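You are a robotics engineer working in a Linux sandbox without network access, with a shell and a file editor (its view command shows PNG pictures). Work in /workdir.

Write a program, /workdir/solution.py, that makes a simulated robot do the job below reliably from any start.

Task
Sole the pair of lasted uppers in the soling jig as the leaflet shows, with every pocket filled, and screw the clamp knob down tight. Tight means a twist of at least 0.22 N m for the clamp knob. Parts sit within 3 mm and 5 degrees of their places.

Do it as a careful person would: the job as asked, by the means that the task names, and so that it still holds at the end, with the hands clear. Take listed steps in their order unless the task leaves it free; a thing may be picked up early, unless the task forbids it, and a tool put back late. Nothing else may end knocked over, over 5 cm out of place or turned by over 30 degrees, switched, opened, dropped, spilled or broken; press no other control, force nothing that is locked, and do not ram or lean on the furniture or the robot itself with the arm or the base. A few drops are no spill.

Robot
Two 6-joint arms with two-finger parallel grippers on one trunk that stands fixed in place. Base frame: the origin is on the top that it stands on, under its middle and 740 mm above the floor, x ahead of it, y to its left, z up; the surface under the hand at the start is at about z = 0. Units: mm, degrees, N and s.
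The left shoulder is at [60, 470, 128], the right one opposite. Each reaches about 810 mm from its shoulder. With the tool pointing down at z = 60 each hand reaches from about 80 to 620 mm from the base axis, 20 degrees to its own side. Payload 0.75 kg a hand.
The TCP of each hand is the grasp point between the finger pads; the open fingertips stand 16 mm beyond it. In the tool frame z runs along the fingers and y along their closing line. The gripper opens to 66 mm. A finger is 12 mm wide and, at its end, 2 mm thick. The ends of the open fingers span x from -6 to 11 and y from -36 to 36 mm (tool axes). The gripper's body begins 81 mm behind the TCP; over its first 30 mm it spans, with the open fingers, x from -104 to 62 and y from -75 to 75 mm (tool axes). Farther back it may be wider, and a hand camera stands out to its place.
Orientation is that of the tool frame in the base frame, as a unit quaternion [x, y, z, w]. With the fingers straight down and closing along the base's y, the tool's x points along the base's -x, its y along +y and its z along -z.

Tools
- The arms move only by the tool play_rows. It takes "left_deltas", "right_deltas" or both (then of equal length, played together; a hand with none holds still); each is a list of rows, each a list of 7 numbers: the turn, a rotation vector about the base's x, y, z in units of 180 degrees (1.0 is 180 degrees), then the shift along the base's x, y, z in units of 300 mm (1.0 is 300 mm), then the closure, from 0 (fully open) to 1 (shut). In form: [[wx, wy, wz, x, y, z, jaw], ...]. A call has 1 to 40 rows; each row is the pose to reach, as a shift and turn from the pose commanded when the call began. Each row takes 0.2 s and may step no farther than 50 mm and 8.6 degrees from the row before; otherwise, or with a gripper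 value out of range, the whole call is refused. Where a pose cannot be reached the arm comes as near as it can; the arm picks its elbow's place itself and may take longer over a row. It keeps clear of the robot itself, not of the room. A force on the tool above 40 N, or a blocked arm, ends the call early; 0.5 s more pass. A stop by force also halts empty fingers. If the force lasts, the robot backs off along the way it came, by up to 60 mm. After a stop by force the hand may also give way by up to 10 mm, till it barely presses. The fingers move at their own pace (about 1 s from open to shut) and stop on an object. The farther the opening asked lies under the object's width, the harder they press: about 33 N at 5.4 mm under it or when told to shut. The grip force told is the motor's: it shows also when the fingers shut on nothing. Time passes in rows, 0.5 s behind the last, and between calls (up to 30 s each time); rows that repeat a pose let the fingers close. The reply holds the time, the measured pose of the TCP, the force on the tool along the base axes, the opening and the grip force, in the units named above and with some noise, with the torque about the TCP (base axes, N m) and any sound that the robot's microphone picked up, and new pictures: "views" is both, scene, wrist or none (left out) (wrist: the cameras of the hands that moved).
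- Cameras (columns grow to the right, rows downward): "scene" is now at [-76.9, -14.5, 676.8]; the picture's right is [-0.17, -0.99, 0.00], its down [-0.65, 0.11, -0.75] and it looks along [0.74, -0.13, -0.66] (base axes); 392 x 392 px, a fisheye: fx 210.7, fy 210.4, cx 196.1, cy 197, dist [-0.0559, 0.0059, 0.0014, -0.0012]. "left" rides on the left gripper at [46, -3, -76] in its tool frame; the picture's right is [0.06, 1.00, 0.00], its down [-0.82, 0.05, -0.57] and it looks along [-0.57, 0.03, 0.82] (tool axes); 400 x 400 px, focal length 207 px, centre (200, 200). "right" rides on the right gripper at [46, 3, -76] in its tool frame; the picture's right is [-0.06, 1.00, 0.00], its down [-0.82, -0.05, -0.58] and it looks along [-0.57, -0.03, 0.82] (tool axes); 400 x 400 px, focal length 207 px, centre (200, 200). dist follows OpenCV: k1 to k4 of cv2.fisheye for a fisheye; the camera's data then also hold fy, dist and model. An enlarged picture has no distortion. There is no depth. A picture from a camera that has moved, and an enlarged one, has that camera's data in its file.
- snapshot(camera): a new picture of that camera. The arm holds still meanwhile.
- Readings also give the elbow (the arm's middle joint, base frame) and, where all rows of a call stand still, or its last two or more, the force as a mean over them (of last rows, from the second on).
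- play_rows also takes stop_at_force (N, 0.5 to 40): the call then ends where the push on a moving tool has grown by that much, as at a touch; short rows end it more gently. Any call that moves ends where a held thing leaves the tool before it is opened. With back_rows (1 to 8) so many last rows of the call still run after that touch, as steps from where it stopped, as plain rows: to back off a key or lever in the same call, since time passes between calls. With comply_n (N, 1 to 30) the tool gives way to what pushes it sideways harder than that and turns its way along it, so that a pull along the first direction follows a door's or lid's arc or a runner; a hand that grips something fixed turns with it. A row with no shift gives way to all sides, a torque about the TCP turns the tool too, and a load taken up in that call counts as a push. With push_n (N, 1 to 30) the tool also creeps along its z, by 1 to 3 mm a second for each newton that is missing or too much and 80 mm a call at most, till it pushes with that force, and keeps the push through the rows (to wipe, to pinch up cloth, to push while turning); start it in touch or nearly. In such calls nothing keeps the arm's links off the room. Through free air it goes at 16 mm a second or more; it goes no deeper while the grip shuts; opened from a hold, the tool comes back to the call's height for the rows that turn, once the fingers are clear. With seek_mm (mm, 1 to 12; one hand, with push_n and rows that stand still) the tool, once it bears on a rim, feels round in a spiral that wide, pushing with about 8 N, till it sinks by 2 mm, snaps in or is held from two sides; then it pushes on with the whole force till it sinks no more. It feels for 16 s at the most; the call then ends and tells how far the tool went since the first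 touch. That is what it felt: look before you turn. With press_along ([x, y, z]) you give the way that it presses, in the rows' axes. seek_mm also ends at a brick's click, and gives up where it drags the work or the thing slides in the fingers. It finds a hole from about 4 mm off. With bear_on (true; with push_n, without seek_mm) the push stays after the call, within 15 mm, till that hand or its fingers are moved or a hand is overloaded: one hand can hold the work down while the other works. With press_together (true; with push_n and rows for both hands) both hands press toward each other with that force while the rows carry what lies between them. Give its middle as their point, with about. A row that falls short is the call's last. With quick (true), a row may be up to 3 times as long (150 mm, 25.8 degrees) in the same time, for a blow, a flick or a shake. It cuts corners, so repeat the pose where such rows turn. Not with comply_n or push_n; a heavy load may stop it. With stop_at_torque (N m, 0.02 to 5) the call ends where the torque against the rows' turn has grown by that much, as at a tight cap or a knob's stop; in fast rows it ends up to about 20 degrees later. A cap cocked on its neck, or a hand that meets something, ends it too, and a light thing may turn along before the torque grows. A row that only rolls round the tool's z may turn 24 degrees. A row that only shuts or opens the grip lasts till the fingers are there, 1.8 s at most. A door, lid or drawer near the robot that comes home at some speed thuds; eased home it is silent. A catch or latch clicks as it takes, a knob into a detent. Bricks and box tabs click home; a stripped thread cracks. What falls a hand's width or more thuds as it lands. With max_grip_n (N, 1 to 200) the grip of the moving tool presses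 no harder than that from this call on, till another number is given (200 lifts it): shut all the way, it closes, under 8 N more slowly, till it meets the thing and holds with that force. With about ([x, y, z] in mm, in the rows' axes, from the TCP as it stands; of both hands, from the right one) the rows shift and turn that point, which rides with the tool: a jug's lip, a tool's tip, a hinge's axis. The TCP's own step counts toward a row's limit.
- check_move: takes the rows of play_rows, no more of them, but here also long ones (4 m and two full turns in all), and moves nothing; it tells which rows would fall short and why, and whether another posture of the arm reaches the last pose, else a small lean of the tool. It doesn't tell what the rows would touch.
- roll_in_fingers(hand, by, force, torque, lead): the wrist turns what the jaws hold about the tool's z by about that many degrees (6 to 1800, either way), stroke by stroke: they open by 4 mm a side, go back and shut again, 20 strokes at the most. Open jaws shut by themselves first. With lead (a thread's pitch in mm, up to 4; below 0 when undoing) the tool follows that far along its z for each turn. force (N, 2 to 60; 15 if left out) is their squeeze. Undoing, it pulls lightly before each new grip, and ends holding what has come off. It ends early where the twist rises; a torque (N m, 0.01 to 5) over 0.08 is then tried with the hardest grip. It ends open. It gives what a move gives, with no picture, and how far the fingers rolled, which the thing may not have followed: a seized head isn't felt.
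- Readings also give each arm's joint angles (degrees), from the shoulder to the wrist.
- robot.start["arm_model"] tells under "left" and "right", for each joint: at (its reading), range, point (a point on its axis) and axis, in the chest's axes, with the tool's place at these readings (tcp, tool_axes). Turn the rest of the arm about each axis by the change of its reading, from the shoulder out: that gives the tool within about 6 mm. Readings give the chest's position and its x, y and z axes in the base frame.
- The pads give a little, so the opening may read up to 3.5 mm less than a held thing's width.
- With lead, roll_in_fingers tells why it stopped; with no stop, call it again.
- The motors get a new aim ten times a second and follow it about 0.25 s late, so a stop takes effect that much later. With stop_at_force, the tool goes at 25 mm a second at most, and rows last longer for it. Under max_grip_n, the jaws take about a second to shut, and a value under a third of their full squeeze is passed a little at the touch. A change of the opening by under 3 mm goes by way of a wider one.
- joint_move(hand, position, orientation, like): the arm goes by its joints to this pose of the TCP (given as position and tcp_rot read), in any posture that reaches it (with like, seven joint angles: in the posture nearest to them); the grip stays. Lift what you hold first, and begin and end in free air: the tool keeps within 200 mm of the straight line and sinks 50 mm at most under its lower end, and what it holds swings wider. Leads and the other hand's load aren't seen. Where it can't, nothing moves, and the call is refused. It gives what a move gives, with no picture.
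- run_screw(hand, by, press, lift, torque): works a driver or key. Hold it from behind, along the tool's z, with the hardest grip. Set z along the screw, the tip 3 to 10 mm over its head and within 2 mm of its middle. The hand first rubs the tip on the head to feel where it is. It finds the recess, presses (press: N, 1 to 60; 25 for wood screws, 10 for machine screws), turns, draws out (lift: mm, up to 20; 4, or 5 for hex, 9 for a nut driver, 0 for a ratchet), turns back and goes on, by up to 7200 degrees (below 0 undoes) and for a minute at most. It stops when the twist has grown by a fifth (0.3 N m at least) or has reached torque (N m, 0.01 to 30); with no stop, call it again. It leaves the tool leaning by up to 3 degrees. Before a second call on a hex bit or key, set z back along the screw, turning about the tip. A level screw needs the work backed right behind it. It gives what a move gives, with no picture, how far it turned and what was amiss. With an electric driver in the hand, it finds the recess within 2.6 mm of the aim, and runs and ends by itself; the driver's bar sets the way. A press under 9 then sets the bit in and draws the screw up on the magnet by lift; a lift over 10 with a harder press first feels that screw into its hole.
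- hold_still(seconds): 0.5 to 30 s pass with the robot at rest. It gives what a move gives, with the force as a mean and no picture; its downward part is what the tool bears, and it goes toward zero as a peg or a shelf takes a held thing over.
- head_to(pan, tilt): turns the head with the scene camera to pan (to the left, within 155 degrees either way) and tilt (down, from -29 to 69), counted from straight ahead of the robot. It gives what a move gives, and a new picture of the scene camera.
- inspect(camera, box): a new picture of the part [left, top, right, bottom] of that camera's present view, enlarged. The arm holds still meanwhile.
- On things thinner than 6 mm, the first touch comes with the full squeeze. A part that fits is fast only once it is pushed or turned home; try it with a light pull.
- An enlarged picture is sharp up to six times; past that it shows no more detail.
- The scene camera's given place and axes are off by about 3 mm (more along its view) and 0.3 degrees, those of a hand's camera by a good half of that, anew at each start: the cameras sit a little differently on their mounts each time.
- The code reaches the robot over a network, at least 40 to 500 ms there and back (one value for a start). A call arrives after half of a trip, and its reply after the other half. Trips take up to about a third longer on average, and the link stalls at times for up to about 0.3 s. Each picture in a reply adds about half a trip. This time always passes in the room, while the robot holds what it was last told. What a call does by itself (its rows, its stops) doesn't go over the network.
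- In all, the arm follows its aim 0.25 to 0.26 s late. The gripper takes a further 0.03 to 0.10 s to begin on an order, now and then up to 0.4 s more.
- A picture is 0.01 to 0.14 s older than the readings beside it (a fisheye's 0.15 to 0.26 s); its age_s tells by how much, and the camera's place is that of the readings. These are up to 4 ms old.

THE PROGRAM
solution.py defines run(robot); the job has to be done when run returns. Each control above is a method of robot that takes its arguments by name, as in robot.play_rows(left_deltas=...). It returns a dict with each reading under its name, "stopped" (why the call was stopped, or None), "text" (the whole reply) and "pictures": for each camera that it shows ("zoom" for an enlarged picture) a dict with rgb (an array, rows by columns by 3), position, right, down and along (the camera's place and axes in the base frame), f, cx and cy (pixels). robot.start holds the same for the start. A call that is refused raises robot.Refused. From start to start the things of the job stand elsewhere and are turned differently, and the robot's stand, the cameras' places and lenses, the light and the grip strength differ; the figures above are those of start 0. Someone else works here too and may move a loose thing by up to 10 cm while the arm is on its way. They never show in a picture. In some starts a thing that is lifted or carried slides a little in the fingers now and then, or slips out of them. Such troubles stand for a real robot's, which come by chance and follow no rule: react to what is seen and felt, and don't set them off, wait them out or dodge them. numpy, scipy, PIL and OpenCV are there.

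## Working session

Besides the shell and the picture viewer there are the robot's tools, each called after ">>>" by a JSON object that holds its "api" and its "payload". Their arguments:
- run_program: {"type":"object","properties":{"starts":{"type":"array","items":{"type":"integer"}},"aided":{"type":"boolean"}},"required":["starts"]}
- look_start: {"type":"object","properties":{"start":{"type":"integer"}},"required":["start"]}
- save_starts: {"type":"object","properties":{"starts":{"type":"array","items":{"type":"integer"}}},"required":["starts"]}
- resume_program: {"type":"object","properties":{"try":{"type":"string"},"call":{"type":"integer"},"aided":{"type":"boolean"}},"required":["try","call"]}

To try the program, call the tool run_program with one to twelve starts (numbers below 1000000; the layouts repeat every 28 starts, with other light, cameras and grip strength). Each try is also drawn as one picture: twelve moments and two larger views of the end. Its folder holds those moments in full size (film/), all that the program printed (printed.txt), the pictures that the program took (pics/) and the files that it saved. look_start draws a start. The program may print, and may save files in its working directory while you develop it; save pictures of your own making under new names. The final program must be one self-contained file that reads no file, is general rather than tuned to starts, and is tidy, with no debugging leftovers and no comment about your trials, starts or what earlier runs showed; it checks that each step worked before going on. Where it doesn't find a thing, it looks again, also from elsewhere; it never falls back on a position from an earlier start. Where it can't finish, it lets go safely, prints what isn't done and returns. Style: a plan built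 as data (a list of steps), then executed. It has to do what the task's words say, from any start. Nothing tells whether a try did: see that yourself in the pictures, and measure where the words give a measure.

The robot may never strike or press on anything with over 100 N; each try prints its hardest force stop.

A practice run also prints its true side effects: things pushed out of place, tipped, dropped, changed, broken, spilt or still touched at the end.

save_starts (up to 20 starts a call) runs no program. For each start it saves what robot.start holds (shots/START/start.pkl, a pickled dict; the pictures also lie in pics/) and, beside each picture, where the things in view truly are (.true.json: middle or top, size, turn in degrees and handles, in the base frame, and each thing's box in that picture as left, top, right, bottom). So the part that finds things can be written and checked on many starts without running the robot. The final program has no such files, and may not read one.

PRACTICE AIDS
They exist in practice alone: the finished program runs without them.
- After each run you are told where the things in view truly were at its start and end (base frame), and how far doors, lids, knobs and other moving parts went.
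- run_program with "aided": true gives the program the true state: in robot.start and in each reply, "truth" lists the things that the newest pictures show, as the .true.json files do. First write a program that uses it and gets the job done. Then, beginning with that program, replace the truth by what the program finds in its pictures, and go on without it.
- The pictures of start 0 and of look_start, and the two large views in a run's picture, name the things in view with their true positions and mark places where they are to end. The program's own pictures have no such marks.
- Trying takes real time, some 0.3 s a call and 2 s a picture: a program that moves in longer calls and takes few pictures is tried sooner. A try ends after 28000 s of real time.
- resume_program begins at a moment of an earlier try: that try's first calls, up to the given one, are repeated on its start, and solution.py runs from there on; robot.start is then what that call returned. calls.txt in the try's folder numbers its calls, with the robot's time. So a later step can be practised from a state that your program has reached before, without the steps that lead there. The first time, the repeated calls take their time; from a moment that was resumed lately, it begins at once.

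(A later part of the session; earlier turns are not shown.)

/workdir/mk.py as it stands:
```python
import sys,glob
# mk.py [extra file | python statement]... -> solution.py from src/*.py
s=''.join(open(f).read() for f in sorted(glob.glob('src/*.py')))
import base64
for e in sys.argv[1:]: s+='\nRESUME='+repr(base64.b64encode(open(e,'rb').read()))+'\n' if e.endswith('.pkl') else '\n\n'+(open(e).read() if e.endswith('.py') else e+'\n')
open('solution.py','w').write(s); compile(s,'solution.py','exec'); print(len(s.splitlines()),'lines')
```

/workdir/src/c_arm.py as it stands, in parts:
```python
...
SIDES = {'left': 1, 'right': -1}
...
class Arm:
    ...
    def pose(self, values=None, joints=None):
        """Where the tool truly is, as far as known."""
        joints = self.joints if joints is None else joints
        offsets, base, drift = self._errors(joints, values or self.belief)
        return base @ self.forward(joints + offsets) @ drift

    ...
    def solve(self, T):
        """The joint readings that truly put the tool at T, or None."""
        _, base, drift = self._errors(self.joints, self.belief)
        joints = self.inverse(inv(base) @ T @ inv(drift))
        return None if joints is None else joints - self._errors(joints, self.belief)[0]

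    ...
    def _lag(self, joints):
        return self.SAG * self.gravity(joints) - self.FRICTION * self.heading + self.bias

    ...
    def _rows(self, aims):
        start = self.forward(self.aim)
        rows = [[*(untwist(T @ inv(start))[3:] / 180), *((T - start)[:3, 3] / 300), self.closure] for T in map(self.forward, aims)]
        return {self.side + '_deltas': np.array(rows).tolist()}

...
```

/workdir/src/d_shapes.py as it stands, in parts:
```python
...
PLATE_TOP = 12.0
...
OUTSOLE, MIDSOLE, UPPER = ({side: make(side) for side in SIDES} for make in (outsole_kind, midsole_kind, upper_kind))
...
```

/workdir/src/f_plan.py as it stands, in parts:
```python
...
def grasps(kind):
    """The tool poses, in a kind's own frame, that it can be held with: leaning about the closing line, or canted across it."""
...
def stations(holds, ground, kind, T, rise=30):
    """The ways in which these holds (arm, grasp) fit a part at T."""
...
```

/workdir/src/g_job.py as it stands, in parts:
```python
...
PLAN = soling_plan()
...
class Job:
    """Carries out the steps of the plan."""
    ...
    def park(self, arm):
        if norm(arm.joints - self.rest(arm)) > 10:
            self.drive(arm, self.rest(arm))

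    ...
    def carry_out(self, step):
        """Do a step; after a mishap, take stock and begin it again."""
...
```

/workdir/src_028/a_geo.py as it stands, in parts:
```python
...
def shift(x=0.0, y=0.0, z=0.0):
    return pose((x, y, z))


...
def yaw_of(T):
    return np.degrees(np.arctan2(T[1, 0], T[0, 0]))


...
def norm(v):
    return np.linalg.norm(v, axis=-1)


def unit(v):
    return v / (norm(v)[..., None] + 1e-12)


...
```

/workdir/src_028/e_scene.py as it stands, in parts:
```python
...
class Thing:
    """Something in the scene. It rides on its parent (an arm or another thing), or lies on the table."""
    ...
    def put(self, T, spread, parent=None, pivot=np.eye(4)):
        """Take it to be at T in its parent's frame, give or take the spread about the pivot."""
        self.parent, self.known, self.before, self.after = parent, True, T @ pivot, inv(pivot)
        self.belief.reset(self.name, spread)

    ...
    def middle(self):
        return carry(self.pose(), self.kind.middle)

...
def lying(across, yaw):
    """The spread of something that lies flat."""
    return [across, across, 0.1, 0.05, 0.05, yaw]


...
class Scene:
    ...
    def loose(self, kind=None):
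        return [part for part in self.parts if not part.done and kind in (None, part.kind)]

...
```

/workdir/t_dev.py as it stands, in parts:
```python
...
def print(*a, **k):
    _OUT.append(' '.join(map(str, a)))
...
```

>>> {"api": "run_program", "payload": {"starts": [1,10,14,15,0,5,7,9,12,17,18,19]}}

```text
start 1: the program ran to its end; ended at 1724 s after 809 calls; force stops 0; side effects: none; picture: runs/032_start1/film.png
truly, at the start (base frame, mm): left outsole middle [437.0, 174.0, 5.0], turned 0.0 degrees; left midsole middle [450.0, 265.0, 11.0], turned 6.0 degrees; lasted left upper middle [526.0, 411.0, 41.0], turned -76.0 degrees; cushion pad middle [509.0, 118.0, 5.0], turned 97.0 degrees; heel light middle [199.0, 309.0, 5.0], turned -7.0 degrees; arch shank middle [328.0, 321.0, 5.0], turned 180.0 degrees; press cap middle [162.0, 135.0, 9.0], turned 4.0 degrees; right outsole middle [375.0, -211.0, 5.0], turned -16.0 degrees; right midsole middle [455.0, -340.0, 11.0], turned -9.0 degrees; lasted right upper middle [383.0, -440.0, 41.0], turned 10.0 degrees; cushion pad middle [298.0, -350.0, 5.0], turned -120.0 degrees; cushion pad middle [327.0, -309.0, 5.0], turned -79.0 degrees; heel light middle [150.0, -381.0, 5.0], turned 67.0 degrees; arch shank middle [695.0, -295.0, 5.0], turned -70.0 degrees; press cap middle [296.0, 254.0, 9.0], turned -125.0 degrees; press bar middle [560.0, -499.0, 6.0], turned -175.0 degrees
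truly, at the end (base frame, mm): left outsole middle [413.0, 41.0, 16.0], turned 0.0 degrees; left midsole middle [413.0, 40.0, 27.0], turned 0.0 degrees; lasted left upper middle [413.0, 40.0, 73.0], turned 1.0 degrees; cushion pad middle [359.0, 41.0, 27.0], turned 121.0 degrees; press cap middle [371.0, -81.0, 115.0], turned 1.0 degrees; right midsole middle [414.0, -81.0, 27.0], turned 0.0 degrees; lasted right upper middle [414.0, -81.0, 73.0], turned 0.0 degrees; press cap middle [370.0, 39.0, 116.0], turned 1.0 degrees; press bar middle [369.0, -20.0, 131.0], turned -89.0 degrees; clamp knob middle [368.0, -20.0, 146.0], turned -149.0 degrees
right arch shank: no grip fitted the arch shank where it lay
right arch shank: no grip fitted the arch shank where it lay
right heel light: the move ended early: the arm fell short
END calls 809 t 1724.0 real 2721

start 10: the program ran to its end; ended at 702 s after 1236 calls; force stops 0; side effects: none; picture: runs/032_start10/film.png
truly, at the start (base frame, mm): left outsole middle [343.0, 159.0, 5.0], turned 1.0 degrees; left midsole middle [266.0, 308.0, 11.0], turned 180.0 degrees; lasted left upper middle [411.0, 448.0, 41.0], turned 68.0 degrees; cushion pad middle [226.0, 436.0, 5.0], turned -9.0 degrees; heel light middle [193.0, 42.0, 5.0], turned -170.0 degrees; press cap middle [157.0, 188.0, 9.0], turned -144.0 degrees; right outsole middle [292.0, -214.0, 5.0], turned 171.0 degrees; right midsole middle [556.0, -372.0, 11.0], turned 71.0 degrees; lasted right upper middle [277.0, -498.0, 41.0], turned -86.0 degrees; cushion pad middle [247.0, -381.0, 5.0], turned 90.0 degrees; cushion pad middle [150.0, -372.0, 5.0], turned -63.0 degrees; arch shank middle [109.0, -357.0, 5.0], turned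 92.0 degrees; press cap middle [53.0, -327.0, 9.0], turned -147.0 degrees; press bar middle [398.0, -447.0, 6.0], turned 109.0 degrees; clamp knob middle [138.0, 116.0, 9.0], turned -62.0 degrees; soling leaflet middle [547.0, -18.0, 133.0], turned -91.0 degrees
truly, at the end (base frame, mm): left outsole middle [313.0, 40.0, 17.0], turned 0.0 degrees; left midsole middle [312.0, 40.0, 27.0], turned 0.0 degrees; lasted left upper middle [411.0, 448.0, 41.0], turned 68.0 degrees; arch shank middle [317.0, 42.0, 27.0], turned -180.0 degrees; press cap middle [157.0, 188.0, 9.0], turned -144.0 degrees; right outsole middle [313.0, -81.0, 17.0], turned 0.0 degrees; right midsole middle [313.0, -82.0, 27.0], turned 0.0 degrees; lasted right upper middle [277.0, -498.0, 41.0], turned -86.0 degrees; cushion pad middle [247.0, -381.0, 5.0], turned 90.0 degrees; cushion pad middle [150.0, -372.0, 5.0], turned -63.0 degrees; heel light middle [457.0, -277.0, 5.0], turned -84.0 degrees; arch shank middle [109.0, -357.0, 5.0], turned 92.0 degrees; press cap middle [53.0, -327.0, 9.0], turned -147.0 degrees; press bar middle [398.0, -447.0, 6.0], turned 109.0 degrees; clamp knob middle [138.0, 116.0, 9.0], turned -62.0 degrees; left cavity frame middle [338.0, -839.0, 14.0], turned -90.0 degrees
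he commanded pose is now the measured one
right arch shank: no grip fitted the arch shank where it lay
right arch shank: no grip fitted the arch shank where it lay
right arch shank: no grip fitted the arch shank where it lay
right arch shank: no grip fitted the arch shank where it lay
right arch shank: no grip fitted the arch shank where it lay
right arch shank: no grip fitted the arch shank where it lay
Not done: right arch shank, left heel light, right heel light, left heel pad, left outer pad, left inner pad, right heel pad, right outer pad, right inner pad, left upper, right upper, left cap, right cap, press bar, clamp knob, tightening, checking the clamp
END calls 1236 t 641.4 real 1398

start 14: the program ran to its end; ended at 1890 s after 660 calls; force stops 0; side effects: none; picture: runs/032_start14/film.png
truly, at the start (base frame, mm): left outsole middle [264.0, 153.0, 5.0], turned 167.0 degrees; left midsole middle [471.0, 277.0, 11.0], turned -21.0 degrees; lasted left upper middle [203.0, 326.0, 41.0], turned 179.0 degrees; cushion pad middle [273.0, 48.0, 5.0], turned 29.0 degrees; cushion pad middle [312.0, 467.0, 5.0], turned 56.0 degrees; cushion pad middle [313.0, 236.0, 5.0], turned 140.0 degrees; heel light middle [140.0, 180.0, 5.0], turned -89.0 degrees; arch shank middle [396.0, 185.0, 5.0], turned -175.0 degrees; press cap middle [324.0, 350.0, 9.0], turned 104.0 degrees; right outsole middle [344.0, -217.0, 5.0], turned -1.0 degrees; right midsole middle [417.0, -313.0, 11.0], turned -1.0 degrees; lasted right upper middle [183.0, -317.0, 41.0], turned 158.0 degrees; cushion pad middle [551.0, -258.0, 5.0], turned -165.0 degrees; cushion pad middle [389.0, -474.0, 5.0], turned -33.0 degrees; cushion pad middle [412.0, -157.0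, 5.0], turned 29.0 degrees; heel light middle [571.0, -478.0, 5.0], turned 26.0 degrees
truly, at the end (base frame, mm): left midsole middle [413.0, 40.0, 27.0], turned 0.0 degrees; lasted left upper middle [413.0, 39.0, 73.0], turned 0.0 degrees; cushion pad middle [359.0, 40.0, 27.0], turned 15.0 degrees; cushion pad middle [453.0, 49.0, 27.0], turned -37.0 degrees; press cap middle [370.0, 40.0, 116.0], turned 0.0 degrees; right outsole middle [413.0, -81.0, 16.0], turned 0.0 degrees; right midsole middle [414.0, -81.0, 27.0], turned 1.0 degrees; lasted right upper middle [413.0, -81.0, 73.0], turned 1.0 degrees; press cap middle [370.0, -83.0, 115.0], turned -178.0 degrees; press bar middle [369.0, -20.0, 131.0], turned -89.0 degrees; clamp knob middle [368.0, -20.0, 146.0], turned 60.0 degrees
left outsole: the left outsole is not where it should be
left midsole: the left midsole does not go into its place
right heel light: the heel light does not go into its place
END calls 660 t 1890.2 real 2847

start 15: the program ran to its end; ended at 1590 s after 648 calls; force stops 0; side effects: none; picture: runs/032_start15/film.png
truly, at the start (base frame, mm): left outsole middle [380.0, 157.0, 5.0], turned 2.0 degrees; left midsole middle [538.0, 305.0, 11.0], turned 163.0 degrees; lasted left upper middle [385.0, 471.0, 41.0], turned 130.0 degrees; cushion pad middle [314.0, -172.0, 5.0], turned -25.0 degrees; cushion pad middle [292.0, 224.0, 5.0], turned 5.0 degrees; heel light middle [243.0, -61.0, 5.0], turned 40.0 degrees; arch shank middle [199.0, 214.0, 5.0], turned 107.0 degrees; press cap middle [359.0, 258.0, 9.0], turned -123.0 degrees; right outsole middle [437.0, -214.0, 5.0], turned 0.0 degrees; right midsole middle [425.0, -305.0,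 11.0], turned -4.0 degrees; lasted right upper middle [461.0, -445.0, 41.0], turned 128.0 degrees; cushion pad middle [297.0, -330.0, 5.0], turned -136.0 degrees; cushion pad middle [328.0, -468.0, 5.0], turned -120.0 degrees; heel light middle [168.0, -266.0, 5.0], turned 80.0 degrees; arch shank middle [284.0, -399.0, 5.0], turned 89.0 degrees; press cap middle [198.0, -334.0, 9.0], turned -51.0 degrees
truly, at the end (base frame, mm): left midsole middle [411.0, 40.0, 27.0], turned 0.0 degrees; lasted left upper middle [410.0, 40.0, 73.0], turned 0.0 degrees; press cap middle [366.0, 42.0, 115.0], turned 0.0 degrees; right outsole middle [412.0, -81.0, 16.0], turned 0.0 degrees; right midsole middle [411.0, -80.0, 27.0], turned 0.0 degrees; lasted right upper middle [411.0, -80.0, 73.0], turned 0.0 degrees; press cap middle [368.0, -80.0, 116.0], turned 0.0 degrees; press bar middle [368.0, -20.0, 130.0], turned 91.0 degrees; clamp knob middle [369.0, -20.0, 145.0], turned -166.0 degrees
left outer pad: the cushion pad has swung in the fingers
tightening: the move ended early: stopped in row 1 (right hand): the held thing left the tool; the commanded pose is now the measured one
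END calls 648 t 1589.7 real 2738

start 0: the program ran to its end; ended at 1814 s after 668 calls; force stops 0; side effects: none; picture: runs/032_start0/film.png
truly, at the start (base frame, mm): left outsole middle [169.0, 303.0, 5.0], turned -84.0 degrees; left midsole middle [506.0, 463.0, 11.0], turned 36.0 degrees; lasted left upper middle [311.0, 294.0, 41.0], turned 77.0 degrees; cushion pad middle [191.0, -60.0, 5.0], turned -138.0 degrees; cushion pad middle [321.0, 474.0, 5.0], turned -79.0 degrees; heel light middle [445.0, 204.0, 5.0], turned 13.0 degrees; arch shank middle [292.0, 429.0, 5.0], turned 92.0 degrees; press cap middle [174.0, 69.0, 9.0], turned -106.0 degrees; right outsole middle [348.0, -154.0, 5.0], turned 8.0 degrees; right midsole middle [381.0, -260.0, 11.0], turned 15.0 degrees; lasted right upper middle [319.0, -397.0, 41.0], turned -4.0 degrees; cushion pad middle [232.0, -40.0, 5.0], turned -152.0 degrees; cushion pad middle [250.0, -296.0, 5.0], turned 46.0 degrees; heel light middle [233.0, -208.0, 5.0], turned 122.0 degrees; arch shank middle [271.0, -474.0, 5.0], turned -98.0 degrees; press cap middle [125.0, -168.0, 9.0], turned 60.0 degrees
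truly, at the end (base frame, mm): left outsole middle [363.0, 91.0, 16.0], turned 0.0 degrees; left midsole middle [363.0, 90.0, 27.0], turned 0.0 degrees; lasted left upper middle [363.0, 90.0, 73.0], turned 1.0 degrees; press cap middle [320.0, 90.0, 116.0], turned -178.0 degrees; right outsole middle [363.0, -30.0, 16.0], turned 0.0 degrees; right midsole middle [363.0, -30.0, 27.0], turned 0.0 degrees; lasted right upper middle [363.0, -30.0, 73.0], turned 0.0 degrees; press cap middle [319.0, -31.0, 115.0], turned -179.0 degrees; press bar middle [319.0, 30.0, 131.0], turned -90.0 degrees; clamp knob middle [318.0, 30.0, 146.0], turned -37.0 degrees; left cavity frame middle [388.0, -789.0, 14.0], turned -90.0 degrees
left midsole: the left midsole is not where it should be
right arch shank: the arch shank has swung in the fingers
right heel pad: the cushion pad is not where it should be
END calls 668 t 1813.8 real 2842

start 5: the program ran to its end; ended at 1485 s after 552 calls; force stops 0; side effects: none; picture: runs/032_start5/film.png
truly, at the start (base frame, mm): left outsole middle [432.0, 189.0, 5.0], turned 2.0 degrees; left midsole middle [448.0, 334.0, 11.0], turned -3.0 degrees; lasted left upper middle [502.0, 467.0, 41.0], turned 148.0 degrees; cushion pad middle [273.0, -79.0, 5.0], turned 105.0 degrees; cushion pad middle [296.0, 247.0, 5.0], turned 27.0 degrees; cushion pad middle [321.0, 157.0, 5.0], turned -59.0 degrees; heel light middle [266.0, 137.0, 5.0], turned 117.0 degrees; arch shank middle [352.0, 399.0, 5.0], turned 174.0 degrees; press cap middle [267.0, 345.0, 9.0], turned 155.0 degrees; right outsole middle [412.0, -210.0, 5.0], turned -178.0 degrees; right midsole middle [574.0, -318.0, 11.0], turned 17.0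 degrees; lasted right upper middle [423.0, -505.0, 41.0], turned -45.0 degrees; cushion pad middle [251.0, -137.0, 5.0], turned 81.0 degrees; cushion pad middle [224.0, -242.0, 5.0], turned -35.0 degrees; heel light middle [179.0, -344.0, 5.0], turned 28.0 degrees; press cap middle [155.0, -60.0, 9.0], turned -33.0 degrees
truly, at the end (base frame, mm): left outsole middle [412.0, 41.0, 16.0], turned 0.0 degrees; left midsole middle [412.0, 40.0, 27.0], turned 0.0 degrees; lasted left upper middle [412.0, 39.0, 73.0], turned 0.0 degrees; cushion pad middle [358.0, 41.0, 27.0], turned 157.0 degrees; cushion pad middle [452.0, 49.0, 27.0], turned -42.0 degrees; heel light middle [383.0, 41.0, 27.0], turned 0.0 degrees; arch shank middle [416.0, 41.0, 27.0], turned 180.0 degrees; press cap middle [369.0, 40.0, 116.0], turned 1.0 degrees; right outsole middle [413.0, -80.0, 16.0], turned 0.0 degrees; right midsole middle [413.0, -80.0, 27.0], turned -1.0 degrees; lasted right upper middle [413.0, -80.0, 73.0], turned -1.0 degrees; press cap middle [369.0, -80.0, 115.0], turned 180.0 degrees; press bar middle [369.0, -20.0, 131.0], turned -90.0 degrees; clamp knob middle [369.0, -20.0, 146.0], turned 0.0 degrees
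END calls 552 t 1484.8 real 2381

start 7: the program ran to its end; ended at 1484 s after 592 calls; force stops 0; side effects: none; picture: runs/032_start7/film.png
truly, at the start (base frame, mm): left outsole middle [328.0, 239.0, 5.0], turned 172.0 degrees; left midsole middle [397.0, 326.0, 11.0], turned 0.0 degrees; lasted left upper middle [497.0, 429.0, 41.0], turned 18.0 degrees; cushion pad middle [210.0, 105.0, 5.0], turned 90.0 degrees; cushion pad middle [285.0, 346.0, 5.0], turned 100.0 degrees; cushion pad middle [203.0, -27.0, 5.0], turned -102.0 degrees; heel light middle [335.0, 522.0, 5.0], turned 79.0 degrees; arch shank middle [131.0, 188.0, 5.0], turned -92.0 degrees; press cap middle [148.0, 302.0, 9.0], turned -154.0 degrees; right outsole middle [367.0, -194.0, 5.0], turned -2.0 degrees; right midsole middle [390.0, -280.0, 11.0], turned -2.0 degrees; lasted right upper middle [204.0, -416.0, 41.0], turned 159.0 degrees; cushion pad middle [258.0, -258.0, 5.0], turned 48.0 degrees; cushion pad middle [325.0, -120.0, 5.0], turned -119.0 degrees; heel light middle [365.0, -385.0, 5.0], turned -163.0 degrees; press cap middle [221.0, -172.0, 9.0], turned -164.0 degrees
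truly, at the end (base frame, mm): left outsole middle [363.0, 91.0, 16.0], turned 0.0 degrees; left midsole middle [363.0, 90.0, 27.0], turned 1.0 degrees; lasted left upper middle [363.0, 90.0, 73.0], turned 1.0 degrees; cushion pad middle [308.0, 91.0, 26.0], turned -36.0 degrees; heel light middle [335.0, 91.0, 26.0], turned 1.0 degrees; press cap middle [320.0, 90.0, 115.0], turned -180.0 degrees; right outsole middle [363.0, -30.0, 16.0], turned 0.0 degrees; right midsole middle [363.0, -30.0, 27.0], turned 0.0 degrees; lasted right upper middle [363.0, -30.0, 73.0], turned -1.0 degrees; press cap middle [320.0, -30.0, 116.0], turned 0.0 degrees; press bar middle [318.0, 30.0, 131.0], turned 91.0 degrees; clamp knob middle [318.0, 30.0, 146.0], turned 138.0 degrees; left cavity frame middle [388.0, -789.0, 14.0], turned -90.0 degrees
END calls 592 t 1484.1 real 2443

start 9: the program ran to its end; ended at 1837 s after 644 calls; force stops 0; side effects: none; picture: runs/032_start9/film.png
truly, at the start (base frame, mm): left outsole middle [441.0, 173.0, 5.0], turned 7.0 degrees; left midsole middle [447.0, 291.0, 11.0], turned 0.0 degrees; cushion pad middle [585.0, 256.0, 5.0], turned -87.0 degrees; cushion pad middle [250.0, 56.0, 5.0], turned 102.0 degrees; cushion pad middle [241.0, 125.0, 5.0], turned 23.0 degrees; heel light middle [181.0, 334.0, 5.0], turned -146.0 degrees; press cap middle [112.0, 167.0, 9.0], turned -66.0 degrees; right outsole middle [449.0, -197.0, 5.0], turned 3.0 degrees; right midsole middle [486.0, -371.0, 11.0], turned 89.0 degrees; lasted right upper middle [288.0, -469.0, 41.0], turned -57.0 degrees; cushion pad middle [452.0, -259.0, 5.0], turned -180.0 degrees; cushion pad middle [229.0, -270.0, 5.0], turned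 179.0 degrees; heel light middle [347.0, -323.0, 5.0], turned -93.0 degrees; press cap middle [295.0, -302.0, 9.0], turned 98.0 degrees; press bar middle [612.0, -371.0, 6.0], turned -105.0 degrees; clamp knob middle [258.0, -136.0, 9.0], turned 174.0 degrees
truly, at the end (base frame, mm): left midsole middle [413.0, 40.0, 27.0], turned 0.0 degrees; lasted left upper middle [412.0, 39.0, 73.0], turned 0.0 degrees; press cap middle [369.0, 39.0, 116.0], turned -180.0 degrees; right outsole middle [413.0, -80.0, 16.0], turned 0.0 degrees; right midsole middle [413.0, -80.0, 27.0], turned -1.0 degrees; lasted right upper middle [414.0, -80.0, 73.0], turned 0.0 degrees; press bar middle [369.0, -20.0, 131.0], turned -90.0 degrees; clamp knob middle [368.0, -20.0, 146.0], turned -4.0 degrees
left arch shank: the arch shank does not go into its place
tightening: the fingers did not close well on the knob
END calls 644 t 1836.6 real 2756

start 12: the program ran to its end; ended at 1428 s after 546 calls; force stops 0; side effects: none; picture: runs/032_start12/film.png
truly, at the start (base frame, mm): left outsole middle [422.0, 166.0, 5.0], turned -6.0 degrees; left midsole middle [161.0, 279.0, 11.0], turned -90.0 degrees; lasted left upper middle [498.0, 326.0, 41.0], turned 57.0 degrees; cushion pad middle [332.0, 256.0, 5.0], turned 36.0 degrees; cushion pad middle [374.0, 353.0, 5.0], turned 122.0 degrees; cushion pad middle [243.0, 29.0, 5.0], turned 176.0 degrees; heel light middle [395.0, 246.0, 5.0], turned 160.0 degrees; arch shank middle [292.0, 192.0, 5.0], turned -127.0 degrees; press cap middle [246.0, 263.0, 9.0], turned 108.0 degrees; right outsole middle [399.0, -200.0, 5.0], turned 3.0 degrees; right midsole middle [415.0, -298.0, 11.0], turned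 -7.0 degrees; lasted right upper middle [342.0, -488.0, 41.0], turned 76.0 degrees; cushion pad middle [306.0, -373.0, 5.0], turned 123.0 degrees; cushion pad middle [215.0, -343.0, 5.0], turned -29.0 degrees; heel light middle [273.0, -203.0, 5.0], turned 178.0 degrees; press cap middle [115.0, 92.0, 9.0], turned 122.0 degrees
truly, at the end (base frame, mm): left midsole middle [412.0, 40.0, 27.0], turned 0.0 degrees; lasted left upper middle [412.0, 40.0, 73.0], turned 0.0 degrees; cushion pad middle [452.0, 49.0, 27.0], turned 147.0 degrees; cushion pad middle [358.0, 40.0, 27.0], turned 180.0 degrees; heel light middle [384.0, 41.0, 27.0], turned 0.0 degrees; arch shank middle [416.0, 41.0, 27.0], turned 0.0 degrees; press cap middle [369.0, 41.0, 116.0], turned 0.0 degrees; right outsole middle [412.0, -80.0, 16.0], turned 0.0 degrees; right midsole middle [412.0, -80.0, 27.0], turned 0.0 degrees; lasted right upper middle [411.0, -80.0, 73.0], turned 0.0 degrees; press cap middle [368.0, -81.0, 115.0], turned 1.0 degrees; press bar middle [369.0, -20.0, 131.0], turned -90.0 degrees; clamp knob middle [369.0, -20.0, 146.0], turned 161.0 degrees
left midsole: the left midsole is not where it should be
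END calls 546 t 1427.9 real 2303

start 17: the program ran to its end; ended at 1610 s after 563 calls; force stops 0; side effects: none; picture: runs/032_start17/film.png
truly, at the start (base frame, mm): left outsole middle [387.0, 224.0, 5.0], turned 0.0 degrees; left midsole middle [322.0, 319.0, 11.0], turned -177.0 degrees; lasted left upper middle [578.0, 414.0, 41.0], turned 81.0 degrees; cushion pad middle [219.0, 218.0, 5.0], turned -57.0 degrees; cushion pad middle [358.0, 405.0, 5.0], turned -102.0 degrees; heel light middle [345.0, 450.0, 5.0], turned 117.0 degrees; arch shank middle [259.0, 423.0, 5.0], turned 121.0 degrees; press cap middle [95.0, 299.0, 9.0], turned -17.0 degrees; right outsole middle [304.0, -432.0, 5.0], turned 150.0 degrees; right midsole middle [336.0, -223.0, 11.0], turned 9.0 degrees; lasted right upper middle [580.0, -304.0, 41.0], turned -18.0 degrees; cushion pad middle [224.0, 29.0, 5.0], turned -65.0 degrees; heel light middle [188.0, -103.0, 5.0], turned 145.0 degrees; arch shank middle [98.0, -319.0, 5.0], turned -113.0 degrees; press cap middle [102.0, -175.0, 9.0], turned -178.0 degrees; press bar middle [519.0, -458.0, 6.0], turned -119.0 degrees
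truly, at the end (base frame, mm): left outsole middle [363.0, 90.0, 16.0], turned 0.0 degrees; left midsole middle [363.0, 90.0, 27.0], turned 0.0 degrees; lasted left upper middle [363.0, 89.0, 73.0], turned 0.0 degrees; cushion pad middle [308.0, 91.0, 27.0], turned 1.0 degrees; heel light middle [334.0, 91.0, 27.0], turned 0.0 degrees; arch shank middle [367.0, 91.0, 27.0], turned 0.0 degrees; press cap middle [320.0, 90.0, 116.0], turned 180.0 degrees; right midsole middle [363.0, -30.0, 27.0], turned 0.0 degrees; lasted right upper middle [363.0, -29.0, 73.0], turned 0.0 degrees; press cap middle [320.0, -29.0, 115.0], turned 180.0 degrees; press bar middle [319.0, 30.0, 131.0], turned -90.0 degrees; clamp knob middle [318.0, 30.0, 146.0], turned 72.0 degrees; left cavity frame middle [388.0, -789.0, 14.0], turned -90.0 degrees
END calls 563 t 1610.3 real 2545

start 18: the program ran to its end; ended at 1789 s after 607 calls; force stops 0; side effects: none; picture: runs/032_start18/film.png
truly, at the start (base frame, mm): left outsole middle [448.0, 156.0, 5.0], turned -6.0 degrees; left midsole middle [437.0, 323.0, 11.0], turned -29.0 degrees; lasted left upper middle [634.0, 426.0, 41.0], turned 37.0 degrees; cushion pad middle [250.0, -103.0, 5.0], turned 89.0 degrees; cushion pad middle [253.0, 267.0, 5.0], turned -116.0 degrees; heel light middle [219.0, 456.0, 5.0], turned -35.0 degrees; arch shank middle [281.0, 226.0, 5.0], turned 0.0 degrees; press cap middle [184.0, 180.0, 9.0], turned 154.0 degrees; right outsole middle [436.0, -219.0, 5.0], turned 2.0 degrees; right midsole middle [164.0, -276.0, 11.0], turned -74.0 degrees; lasted right upper middle [415.0, -370.0, 41.0], turned 168.0 degrees; cushion pad middle [203.0, -80.0, 5.0], turned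 157.0 degrees; cushion pad middle [286.0, -435.0, 5.0], turned 90.0 degrees; cushion pad middle [320.0, -295.0, 5.0], turned 28.0 degrees; heel light middle [559.0, -274.0, 5.0], turned 116.0 degrees; arch shank middle [499.0, -287.0, 5.0], turned 152.0 degrees
truly, at the end (base frame, mm): left midsole middle [413.0, 40.0, 27.0], turned 0.0 degrees; lasted left upper middle [413.0, 39.0, 73.0], turned 0.0 degrees; cushion pad middle [453.0, 49.0, 27.0], turned -125.0 degrees; press cap middle [369.0, 39.0, 116.0], turned 1.0 degrees; right outsole middle [413.0, -81.0, 16.0], turned 0.0 degrees; right midsole middle [413.0, -80.0, 27.0], turned 0.0 degrees; lasted right upper middle [413.0, -80.0, 73.0], turned 0.0 degrees; press cap middle [369.0, -81.0, 115.0], turned 1.0 degrees; press bar middle [369.0, -20.0, 131.0], turned -90.0 degrees; clamp knob middle [368.0, -20.0, 146.0], turned 26.0 degrees
left outer pad: the cushion pad has swung in the fingers
left outer pad: the cushion pad is not where it should be
left outer pad: the cushion pad has swung in the fingers
END calls 607 t 1789.2 real 2685

start 19: the program ran to its end; ended at 2341 s after 761 calls; force stops 0; side effects: none; picture: runs/032_start19/film.png
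truly, at the start (base frame, mm): left outsole middle [451.0, 165.0, 5.0], turned -7.0 degrees; left midsole middle [617.0, 295.0, 11.0], turned 20.0 degrees; lasted left upper middle [443.0, 443.0, 41.0], turned 98.0 degrees; cushion pad middle [303.0, 169.0, 5.0], turned -71.0 degrees; heel light middle [236.0, -1.0, 5.0], turned 30.0 degrees; arch shank middle [340.0, 466.0, 5.0], turned -133.0 degrees; press cap middle [93.0, 179.0, 9.0], turned 110.0 degrees; right outsole middle [436.0, -216.0, 5.0], turned 0.0 degrees; right midsole middle [660.0, -447.0, 11.0], turned 74.0 degrees; lasted right upper middle [447.0, -321.0, 41.0], turned 8.0 degrees; cushion pad middle [435.0, -154.0, 5.0], turned 133.0 degrees; cushion pad middle [207.0, -259.0, 5.0], turned 52.0 degrees; arch shank middle [367.0, -157.0, 5.0], turned -17.0 degrees; press cap middle [258.0, -322.0, 9.0], turned -101.0 degrees; press bar middle [507.0, -523.0, 6.0], turned -131.0 degrees; clamp knob middle [231.0, 155.0, 9.0], turned -29.0 degrees
truly, at the end (base frame, mm): left outsole middle [412.0, 40.0, 16.0], turned 0.0 degrees; left midsole middle [412.0, 40.0, 27.0], turned 0.0 degrees; lasted left upper middle [412.0, 39.0, 73.0], turned 0.0 degrees; press cap middle [368.0, 40.0, 116.0], turned 0.0 degrees; right outsole middle [412.0, -80.0, 16.0], turned 0.0 degrees; right midsole middle [412.0, -80.0, 27.0], turned 0.0 degrees; lasted right upper middle [412.0, -79.0, 73.0], turned 0.0 degrees; press cap middle [369.0, -80.0, 115.0], turned 1.0 degrees; press bar middle [369.0, -20.0, 131.0], turned -89.0 degrees; clamp knob middle [368.0, -20.0, 146.0], turned -20.0 degrees
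right midsole: the fingers did not close on the right midsole
right midsole: the move ended early: stopped in row 1 (right hand): the held thing left the tool; the commanded pose is now the measured one
left inner pad: the cushion pad has swung in the fingers
clamp knob: the clamp knob does not go into its place
clamp knob: the clamp knob does not go into its place
END calls 761 t 2340.5 real 3408
```

```bash
cd /workdir && cp -r src src_032 && cat S.py && grep -v "^  L[0-9]" runs/032_start10/out.txt | cut -c1-220 | sed -n 1,200p | grep -n -A40 "== left arch" | head -70
```

```text
import sys,glob,re
# S.py run: one line per step
for f in sorted(glob.glob(f'/workdir/runs/{sys.argv[1]}*/out.txt')):
    print(f.split('/')[-2]); cur=''; last=0
    for l in open(f):
        l=l.rstrip()
        if l.startswith('=='):
            if cur and (len(sys.argv)<3 or re.search(sys.argv[2],cur)): print(cur)
            cur=re.sub(r' call (\d+) t .*',r' c\1',l[3:]).replace('left','L').replace('right','R')
        elif 'choice' in l: cur+=' '+re.sub(r'.*\] (.)\w+ cost (\S+) w (\d+) lean (\d+)',r'\1 \2 w\3 l\4',l)
        elif l.startswith('   miss'): cur+=' |'+re.sub(r'\s+',' ',l[8:l.index('proud')+10])
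        elif l.startswith('   rests'): cur+=' R'+re.sub(r'\s+',' ',l[9:])
        elif l.startswith('   touch'): cur+=' T'+l.split()[1]
        elif l.startswith('  L'): m=re.match(r'  L(\d+)',l); last=m.group(1)
        elif not l.startswith(('  gap','   tw','   stroke','  STOP','   stop','  found: missing [] raised []')): cur+=f' !!L{last} '+l[-90:]
    print(cur)
40:== left arch shank call 149 t 315
41-  choice arch shank 4 [130. 301.] left cost 2.8 w 34 lean 0 
42-  gap 0.0 -> 33.0 20.0N z 21.1 F [ 0.85 -0.43  4.41]
43-   miss [ 2.7  4.2 10.2  0.6 -0.   0.6] proud 2.9 stop 7.3 [ 0.1 -2.   9.5] like 0.88
44-   miss [-1.2  0.7  6.7  0.3 -0.   0.5] proud -0.0 stop 6.7 [-3.8  3.2  1.3] like 0.82
45-  gap 38.7 -> 39.1 0.7N z 48.2 F [-3.51  4.5   2.07]
46-  gap 1.0 -> 0.0 15.4N z 62.5 F [  7.23 -12.13  -2.94]
47-   touch -2.0 [ 2.  -3.8  9.2]
48-== right arch shank call 180 t 369
49-right arch shank: no grip fitted the arch shank where it lay
50-  found: missing [] raised []
51-== right arch shank call 344 t 410
52-right arch shank: no grip fitted the arch shank where it lay
53-  found: missing [] raised []
54-== right arch shank call 526 t 471
55-right arch shank: no grip fitted the arch shank where it lay
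56-  found: missing [] raised []
57-== right arch shank call 718 t 538
58-right arch shank: no grip fitted the arch shank where it lay
59-  found: missing [] raised []
60-== right arch shank call 885 t 584
61-right arch shank: no grip fitted the arch shank where it lay
62-  found: missing [] raised []
63-== right arch shank call 1064 t 641
64-right arch shank: no grip fitted the arch shank where it lay
65-Not done: right arch shank, left heel light, right heel light, left heel pad, left outer pad, left inner pad, right heel pad, right outer pad, right inner pad, left upper, right upper, left cap, right cap, press bar, cla
66-END calls 1236 t 641.4 real 1398
```

```bash
cd /workdir && grep -v "^  L[0-9]" runs/032_start1/out.txt | cut -c1-220 | sed -n '/== right arch/,/== left heel pad/p' | head -70; python m_st.py 032 | tail -30
```

```text
== right arch shank call 131 t 268
right arch shank: no grip fitted the arch shank where it lay
  found: missing [] raised []
== right arch shank call 149 t 300
  found: missing [] raised []
  examined arch shank 5 [ 694.2 -298.3    0. ] 109 tilt 0.0 [1.   1.   0.1  0.05 0.05 1.  ]
right arch shank: no grip fitted the arch shank where it lay
  found: missing [] raised []
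== right arch shank call 169 t 355
  choice arch shank 5 [ 693. -300.] right cost 23.9 w 34 lean 37 RELAY
  gap 0.0 -> 32.9 29.9N z 18.3 F [-0.79 -0.85  4.08]
  gap 42.7 -> 42.0 0.0N z 18.6 F [-0.26  2.58 13.74]
  choice arch shank 5 [ 245. -210.] right cost 2.9 w 34 lean 0 
  gap 0.0 -> 33.1 29.7N z 21.5 F [ 0.15 -1.32  5.07]
   miss [ 0.   1.   7.4  0.3 -0.  -0. ] proud 1.0 stop 6.4 [-1.4 -0.4  3.4] like 0.82
  gap 38.7 -> 38.8 0.1N z 49.2 F [-6.63 -6.5   0.99]
  gap 1.0 -> 0.1 23.7N z 66.2 F [-0.02  0.5  -5.43]
   touch -1.7 [-1.7 -2.4  4.9]
== left heel light call 200 t 434
  choice heel light 6 [199. 308.] left cost 3.5 w 18 lean 12 
  gap 0.0 -> 16.6 30.1N z 19.2 F [ 0.65 -3.64  6.65]
   miss [-0.8 -0.4  8.7 -0.  -0.2  0.2] proud 2.0 stop 6.7 [ 2.5 -1.2  9.3] like 0.97
   miss [-0.3  0.3  7.5  0.2 -0.1  0.1] proud 1.0 stop 6.5 [ 3.3 -0.6  9.9] like 0.75
  gap 22.7 -> 23.1 0.0N z 48.9 F [-0.6   1.77  0.73]
  gap 1.0 -> 0.0 23.6N z 60.0 F [-0.18  1.28 -6.14]
   touch -0.1 [-2.   2.7  7.3]
== right heel light call 227 t 485
  choice heel light 7 [ 151. -383.] right cost 19.2 w 18 lean 39 RELAY
  SHORT ["right hand out of reach, approached as far as the arm can: row 3 (row 3: the arm would meet the robot's body; short by 14.0 mm and 1.0 degrees)"]
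right heel light: the move ended early: the arm fell short
  found: missing [] raised []
== right heel light call 337 t 514
  examined heel light 7 [ 150.4 -382.4    0. ] 67 tilt 0.0 [1.   1.   0.1  0.05 0.05 1.  ]
  choice heel light 7 [ 150. -382.] right cost 9.9 w 26 lean 21 RELAY
  gap 0.0 -> 24.8 29.4N z 21.7 F [2.19 2.31 4.36]
  gap 34.6 -> 34.7 0.0N z 18.6 F [1.33 2.7  9.11]
  choice heel light 7 [ 215. -210.] right cost 3.6 w 18 lean 12 
  gap 0.0 -> 16.9 30.1N z 19.8 F [2.07 1.99 6.28]
   miss [-0.9  0.6  5.8  0.1 -0.   0. ] proud -0.0 stop 5.9 [-0.4  0.   5.9] like 0.97
  gap 22.7 -> 22.9 0.1N z 48.4 F [-0.9  -1.08  5.04]
  gap 1.0 -> 0.0 23.5N z 63.9 F [ 0.64  0.17 -5.24]
   touch -0.7 [-1.2 -0.9  7. ]
== left heel pad call 424 t 588
z grip own(x y z) miss0(x y) proud stop n last(x y) touch
shank 25 [21.86 28.14 -0.    0.    0.26  0.15  0.14  0.52  5.61  1.92 -0.17  0.31 -1.35] 
    sd [1.59 3.85 0.66 0.09 0.61 0.85 1.26 1.6  1.15 1.87 0.6  0.59 0.55]
light 23 [22.02 28.52 -0.19 -0.01  0.47  0.    0.28  0.78  5.43  1.57 -0.09  0.43 -0.67] 
    sd [1.75 3.56 1.   0.1  0.9  0.74 1.14 1.39 1.18 1.44 0.6  0.47 0.79]
pad 71 [21.87 28.2  -0.33 -0.01  0.41  0.16 -0.11  0.35  5.03  1.49  0.56 -0.08 -1.14] 
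    sd [1.13 3.64 1.2  0.17 0.75 1.15 0.77 1.68 1.32 1.01 0.71 0.6  0.89]
```

```bash
cd /workdir && grep "choice" runs/028_start10/out.txt | head -12; grep -A6 "== right heel light call 227" runs/032_start1/out.txt | cut -c1-200; cat > x_bar.py <<'EOF'
def _run(robot):
    job = Job(robot); job.carry_out(PLAN[0])
    for side in SIDES:
        t = Thing(job.belief, 'fake ' + side, MIDSOLE[side]); t.put(shift(2.6, 62 * SIDES[side], PLATE_TOP + 3), lying(1, 1), job.scene.jig); job.placed[side + ' midsole'] = t
    arm = job.arms[1]; job.park(arm); job.park(job.arms[0])
    post = arm.shoulder[:2]
    for part in sorted([p for p in job.scene.loose() if p.known], key=lambda p: norm(p.middle()[:2] - post))[:3]:
        print('PART', part.name, part.middle().round(), round(yaw_of(part.pose())))
        ground = job.scene.ground(part)
        st = stations([(arm, g) for g in grasps(part.kind)], ground, part.kind, part.pose())
        print(len(st))
        for c in st[:10] + st[10::max(1, len(st) // 14)]:
            T = c.tool; out = []
            for margin in (0, 7):
                descent = [arm.solve(shift(*(margin * unit(post - T[:2, 3])), z) @ T) for z in (120, 60, 20, -3)]
                path = [*np.linspace(arm.joints, descent[0], 7)[1:], *descent[1:]]
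                t = robot.check_move(**arm._rows([joints - arm._lag(joints) for joints in path]))['text']
                out.append('ok' if 'every' in t else t.split('short: ')[1][:75].replace("the arm would meet the robot's body", 'body'))
            print('  ', round(c.cost, 1), 'w', round(c.grasp.width), 'z', T[:3, 2].round(2), 'x', T[:3, 0].round(1), arm.solve(T).round(), out)
EOF
python mk.py t_dev.py x_bar.py
```

```text
  choice left outsole 0 [338. 162.] left cost 2.7 w 56 lean 6 
  choice left outsole 0 [282. 229.] left cost 2.9 w 56 lean 6 
  choice right outsole 1 [ 288. -210.] right cost 2.6 w 56 lean 6 
  choice left midsole 2 [259. 307.] left cost 2.8 w 56 lean 6 
  choice right midsole 3 [ 549. -368.] right cost 4.1 w 56 lean 0 
  choice arch shank 4 [129. 301.] left cost 2.8 w 34 lean 0 
  choice arch shank 5 [ 106. -356.] right cost 6.0 w 14 lean 28 RELAY
  choice arch shank 5 [ 245. -210.] right cost 2.7 w 34 lean 0 
  choice heel light 7 [186.  44.] left cost 10.0 w 26 lean 12 
  choice heel light 6 [ 452. -274.] right cost 3.6 w 18 lean 12 
  choice cushion pad 8 [218. 437.] left cost 4.6 w 18 lean 6 
  choice cushion pad 8 [253.  44.] left cost 10.6 w 18 lean 0 RELAY
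== right heel light call 227 t 485
  choice heel light 7 [ 151. -383.] right cost 19.2 w 18 lean 39 RELAY
  L76 eel light 7:0.86/24 sur 0.7 arm [-0.1  0.   0. ] own [ 0.2  0.5  0.  -0.   0.   2.6]
  SHORT ["right hand out of reach, approached as far as the arm can: row 3 (row 3: the arm would meet the robot's body; short by 14.0 mm and 1.0 degrees)"]
right heel light: the move ended early: the arm fell short
  found: missing [] raised []
== right heel light call 337 t 514
2036 lines
```

>>> {"api": "run_program", "payload": {"starts": [10]}}

```text
start 10: the program ran to its end; ended at 97 s after 175 calls; force stops 0; side effects: none; picture: runs/033_start10/film.png
truly, at the start (base frame, mm): left outsole middle [343.0, 159.0, 5.0], turned 1.0 degrees; left midsole middle [266.0, 308.0, 11.0], turned 180.0 degrees; lasted left upper middle [411.0, 448.0, 41.0], turned 68.0 degrees; cushion pad middle [226.0, 436.0, 5.0], turned -9.0 degrees; heel light middle [193.0, 42.0, 5.0], turned -170.0 degrees; press cap middle [157.0, 188.0, 9.0], turned -144.0 degrees; right outsole middle [292.0, -214.0, 5.0], turned 171.0 degrees; right midsole middle [556.0, -372.0, 11.0], turned 71.0 degrees; lasted right upper middle [277.0, -498.0, 41.0], turned -86.0 degrees; cushion pad middle [247.0, -381.0, 5.0], turned 90.0 degrees; cushion pad middle [150.0, -372.0, 5.0], turned -63.0 degrees; arch shank middle [109.0, -357.0, 5.0], turned 92.0 degrees; press cap middle [53.0, -327.0, 9.0], turned -147.0 degrees; press bar middle [398.0, -447.0, 6.0], turned 109.0 degrees; clamp knob middle [138.0, 116.0, 9.0], turned -62.0 degrees; soling leaflet middle [547.0, -18.0, 133.0], turned -91.0 degrees
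truly, at the end (base frame, mm): left outsole middle [343.0, 159.0, 5.0], turned 1.0 degrees; left midsole middle [266.0, 308.0, 11.0], turned 180.0 degrees; lasted left upper middle [411.0, 448.0, 41.0], turned 68.0 degrees; heel light middle [193.0, 42.0, 5.0], turned -170.0 degrees; press cap middle [157.0, 188.0, 9.0], turned -144.0 degrees; right outsole middle [292.0, -214.0, 5.0], turned 171.0 degrees; right midsole middle [556.0, -372.0, 11.0], turned 71.0 degrees; lasted right upper middle [277.0, -498.0, 41.0], turned -86.0 degrees; cushion pad middle [247.0, -381.0, 5.0], turned 90.0 degrees; cushion pad middle [150.0, -372.0, 5.0], turned -63.0 degrees; heel light middle [457.0, -277.0, 5.0], turned -84.0 degrees; arch shank middle [109.0, -357.0, 5.0], turned 92.0 degrees; press cap middle [53.0, -327.0, 9.0], turned -147.0 degrees; press bar middle [398.0, -447.0, 6.0], turned 109.0 degrees; clamp knob middle [138.0, 116.0, 9.0], turned -62.0 degrees; left cavity frame middle [338.0, -839.0, 14.0], turned -90.0 degrees
PART arch shank 5 [ 107. -356.   -0.] 92
122
PART cushion pad 12 [ 147. -371.   -0.] 4
150
PART press cap 16 [  51. -326.    0.] 33
136
END calls 175 t 81.7 real 115
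```

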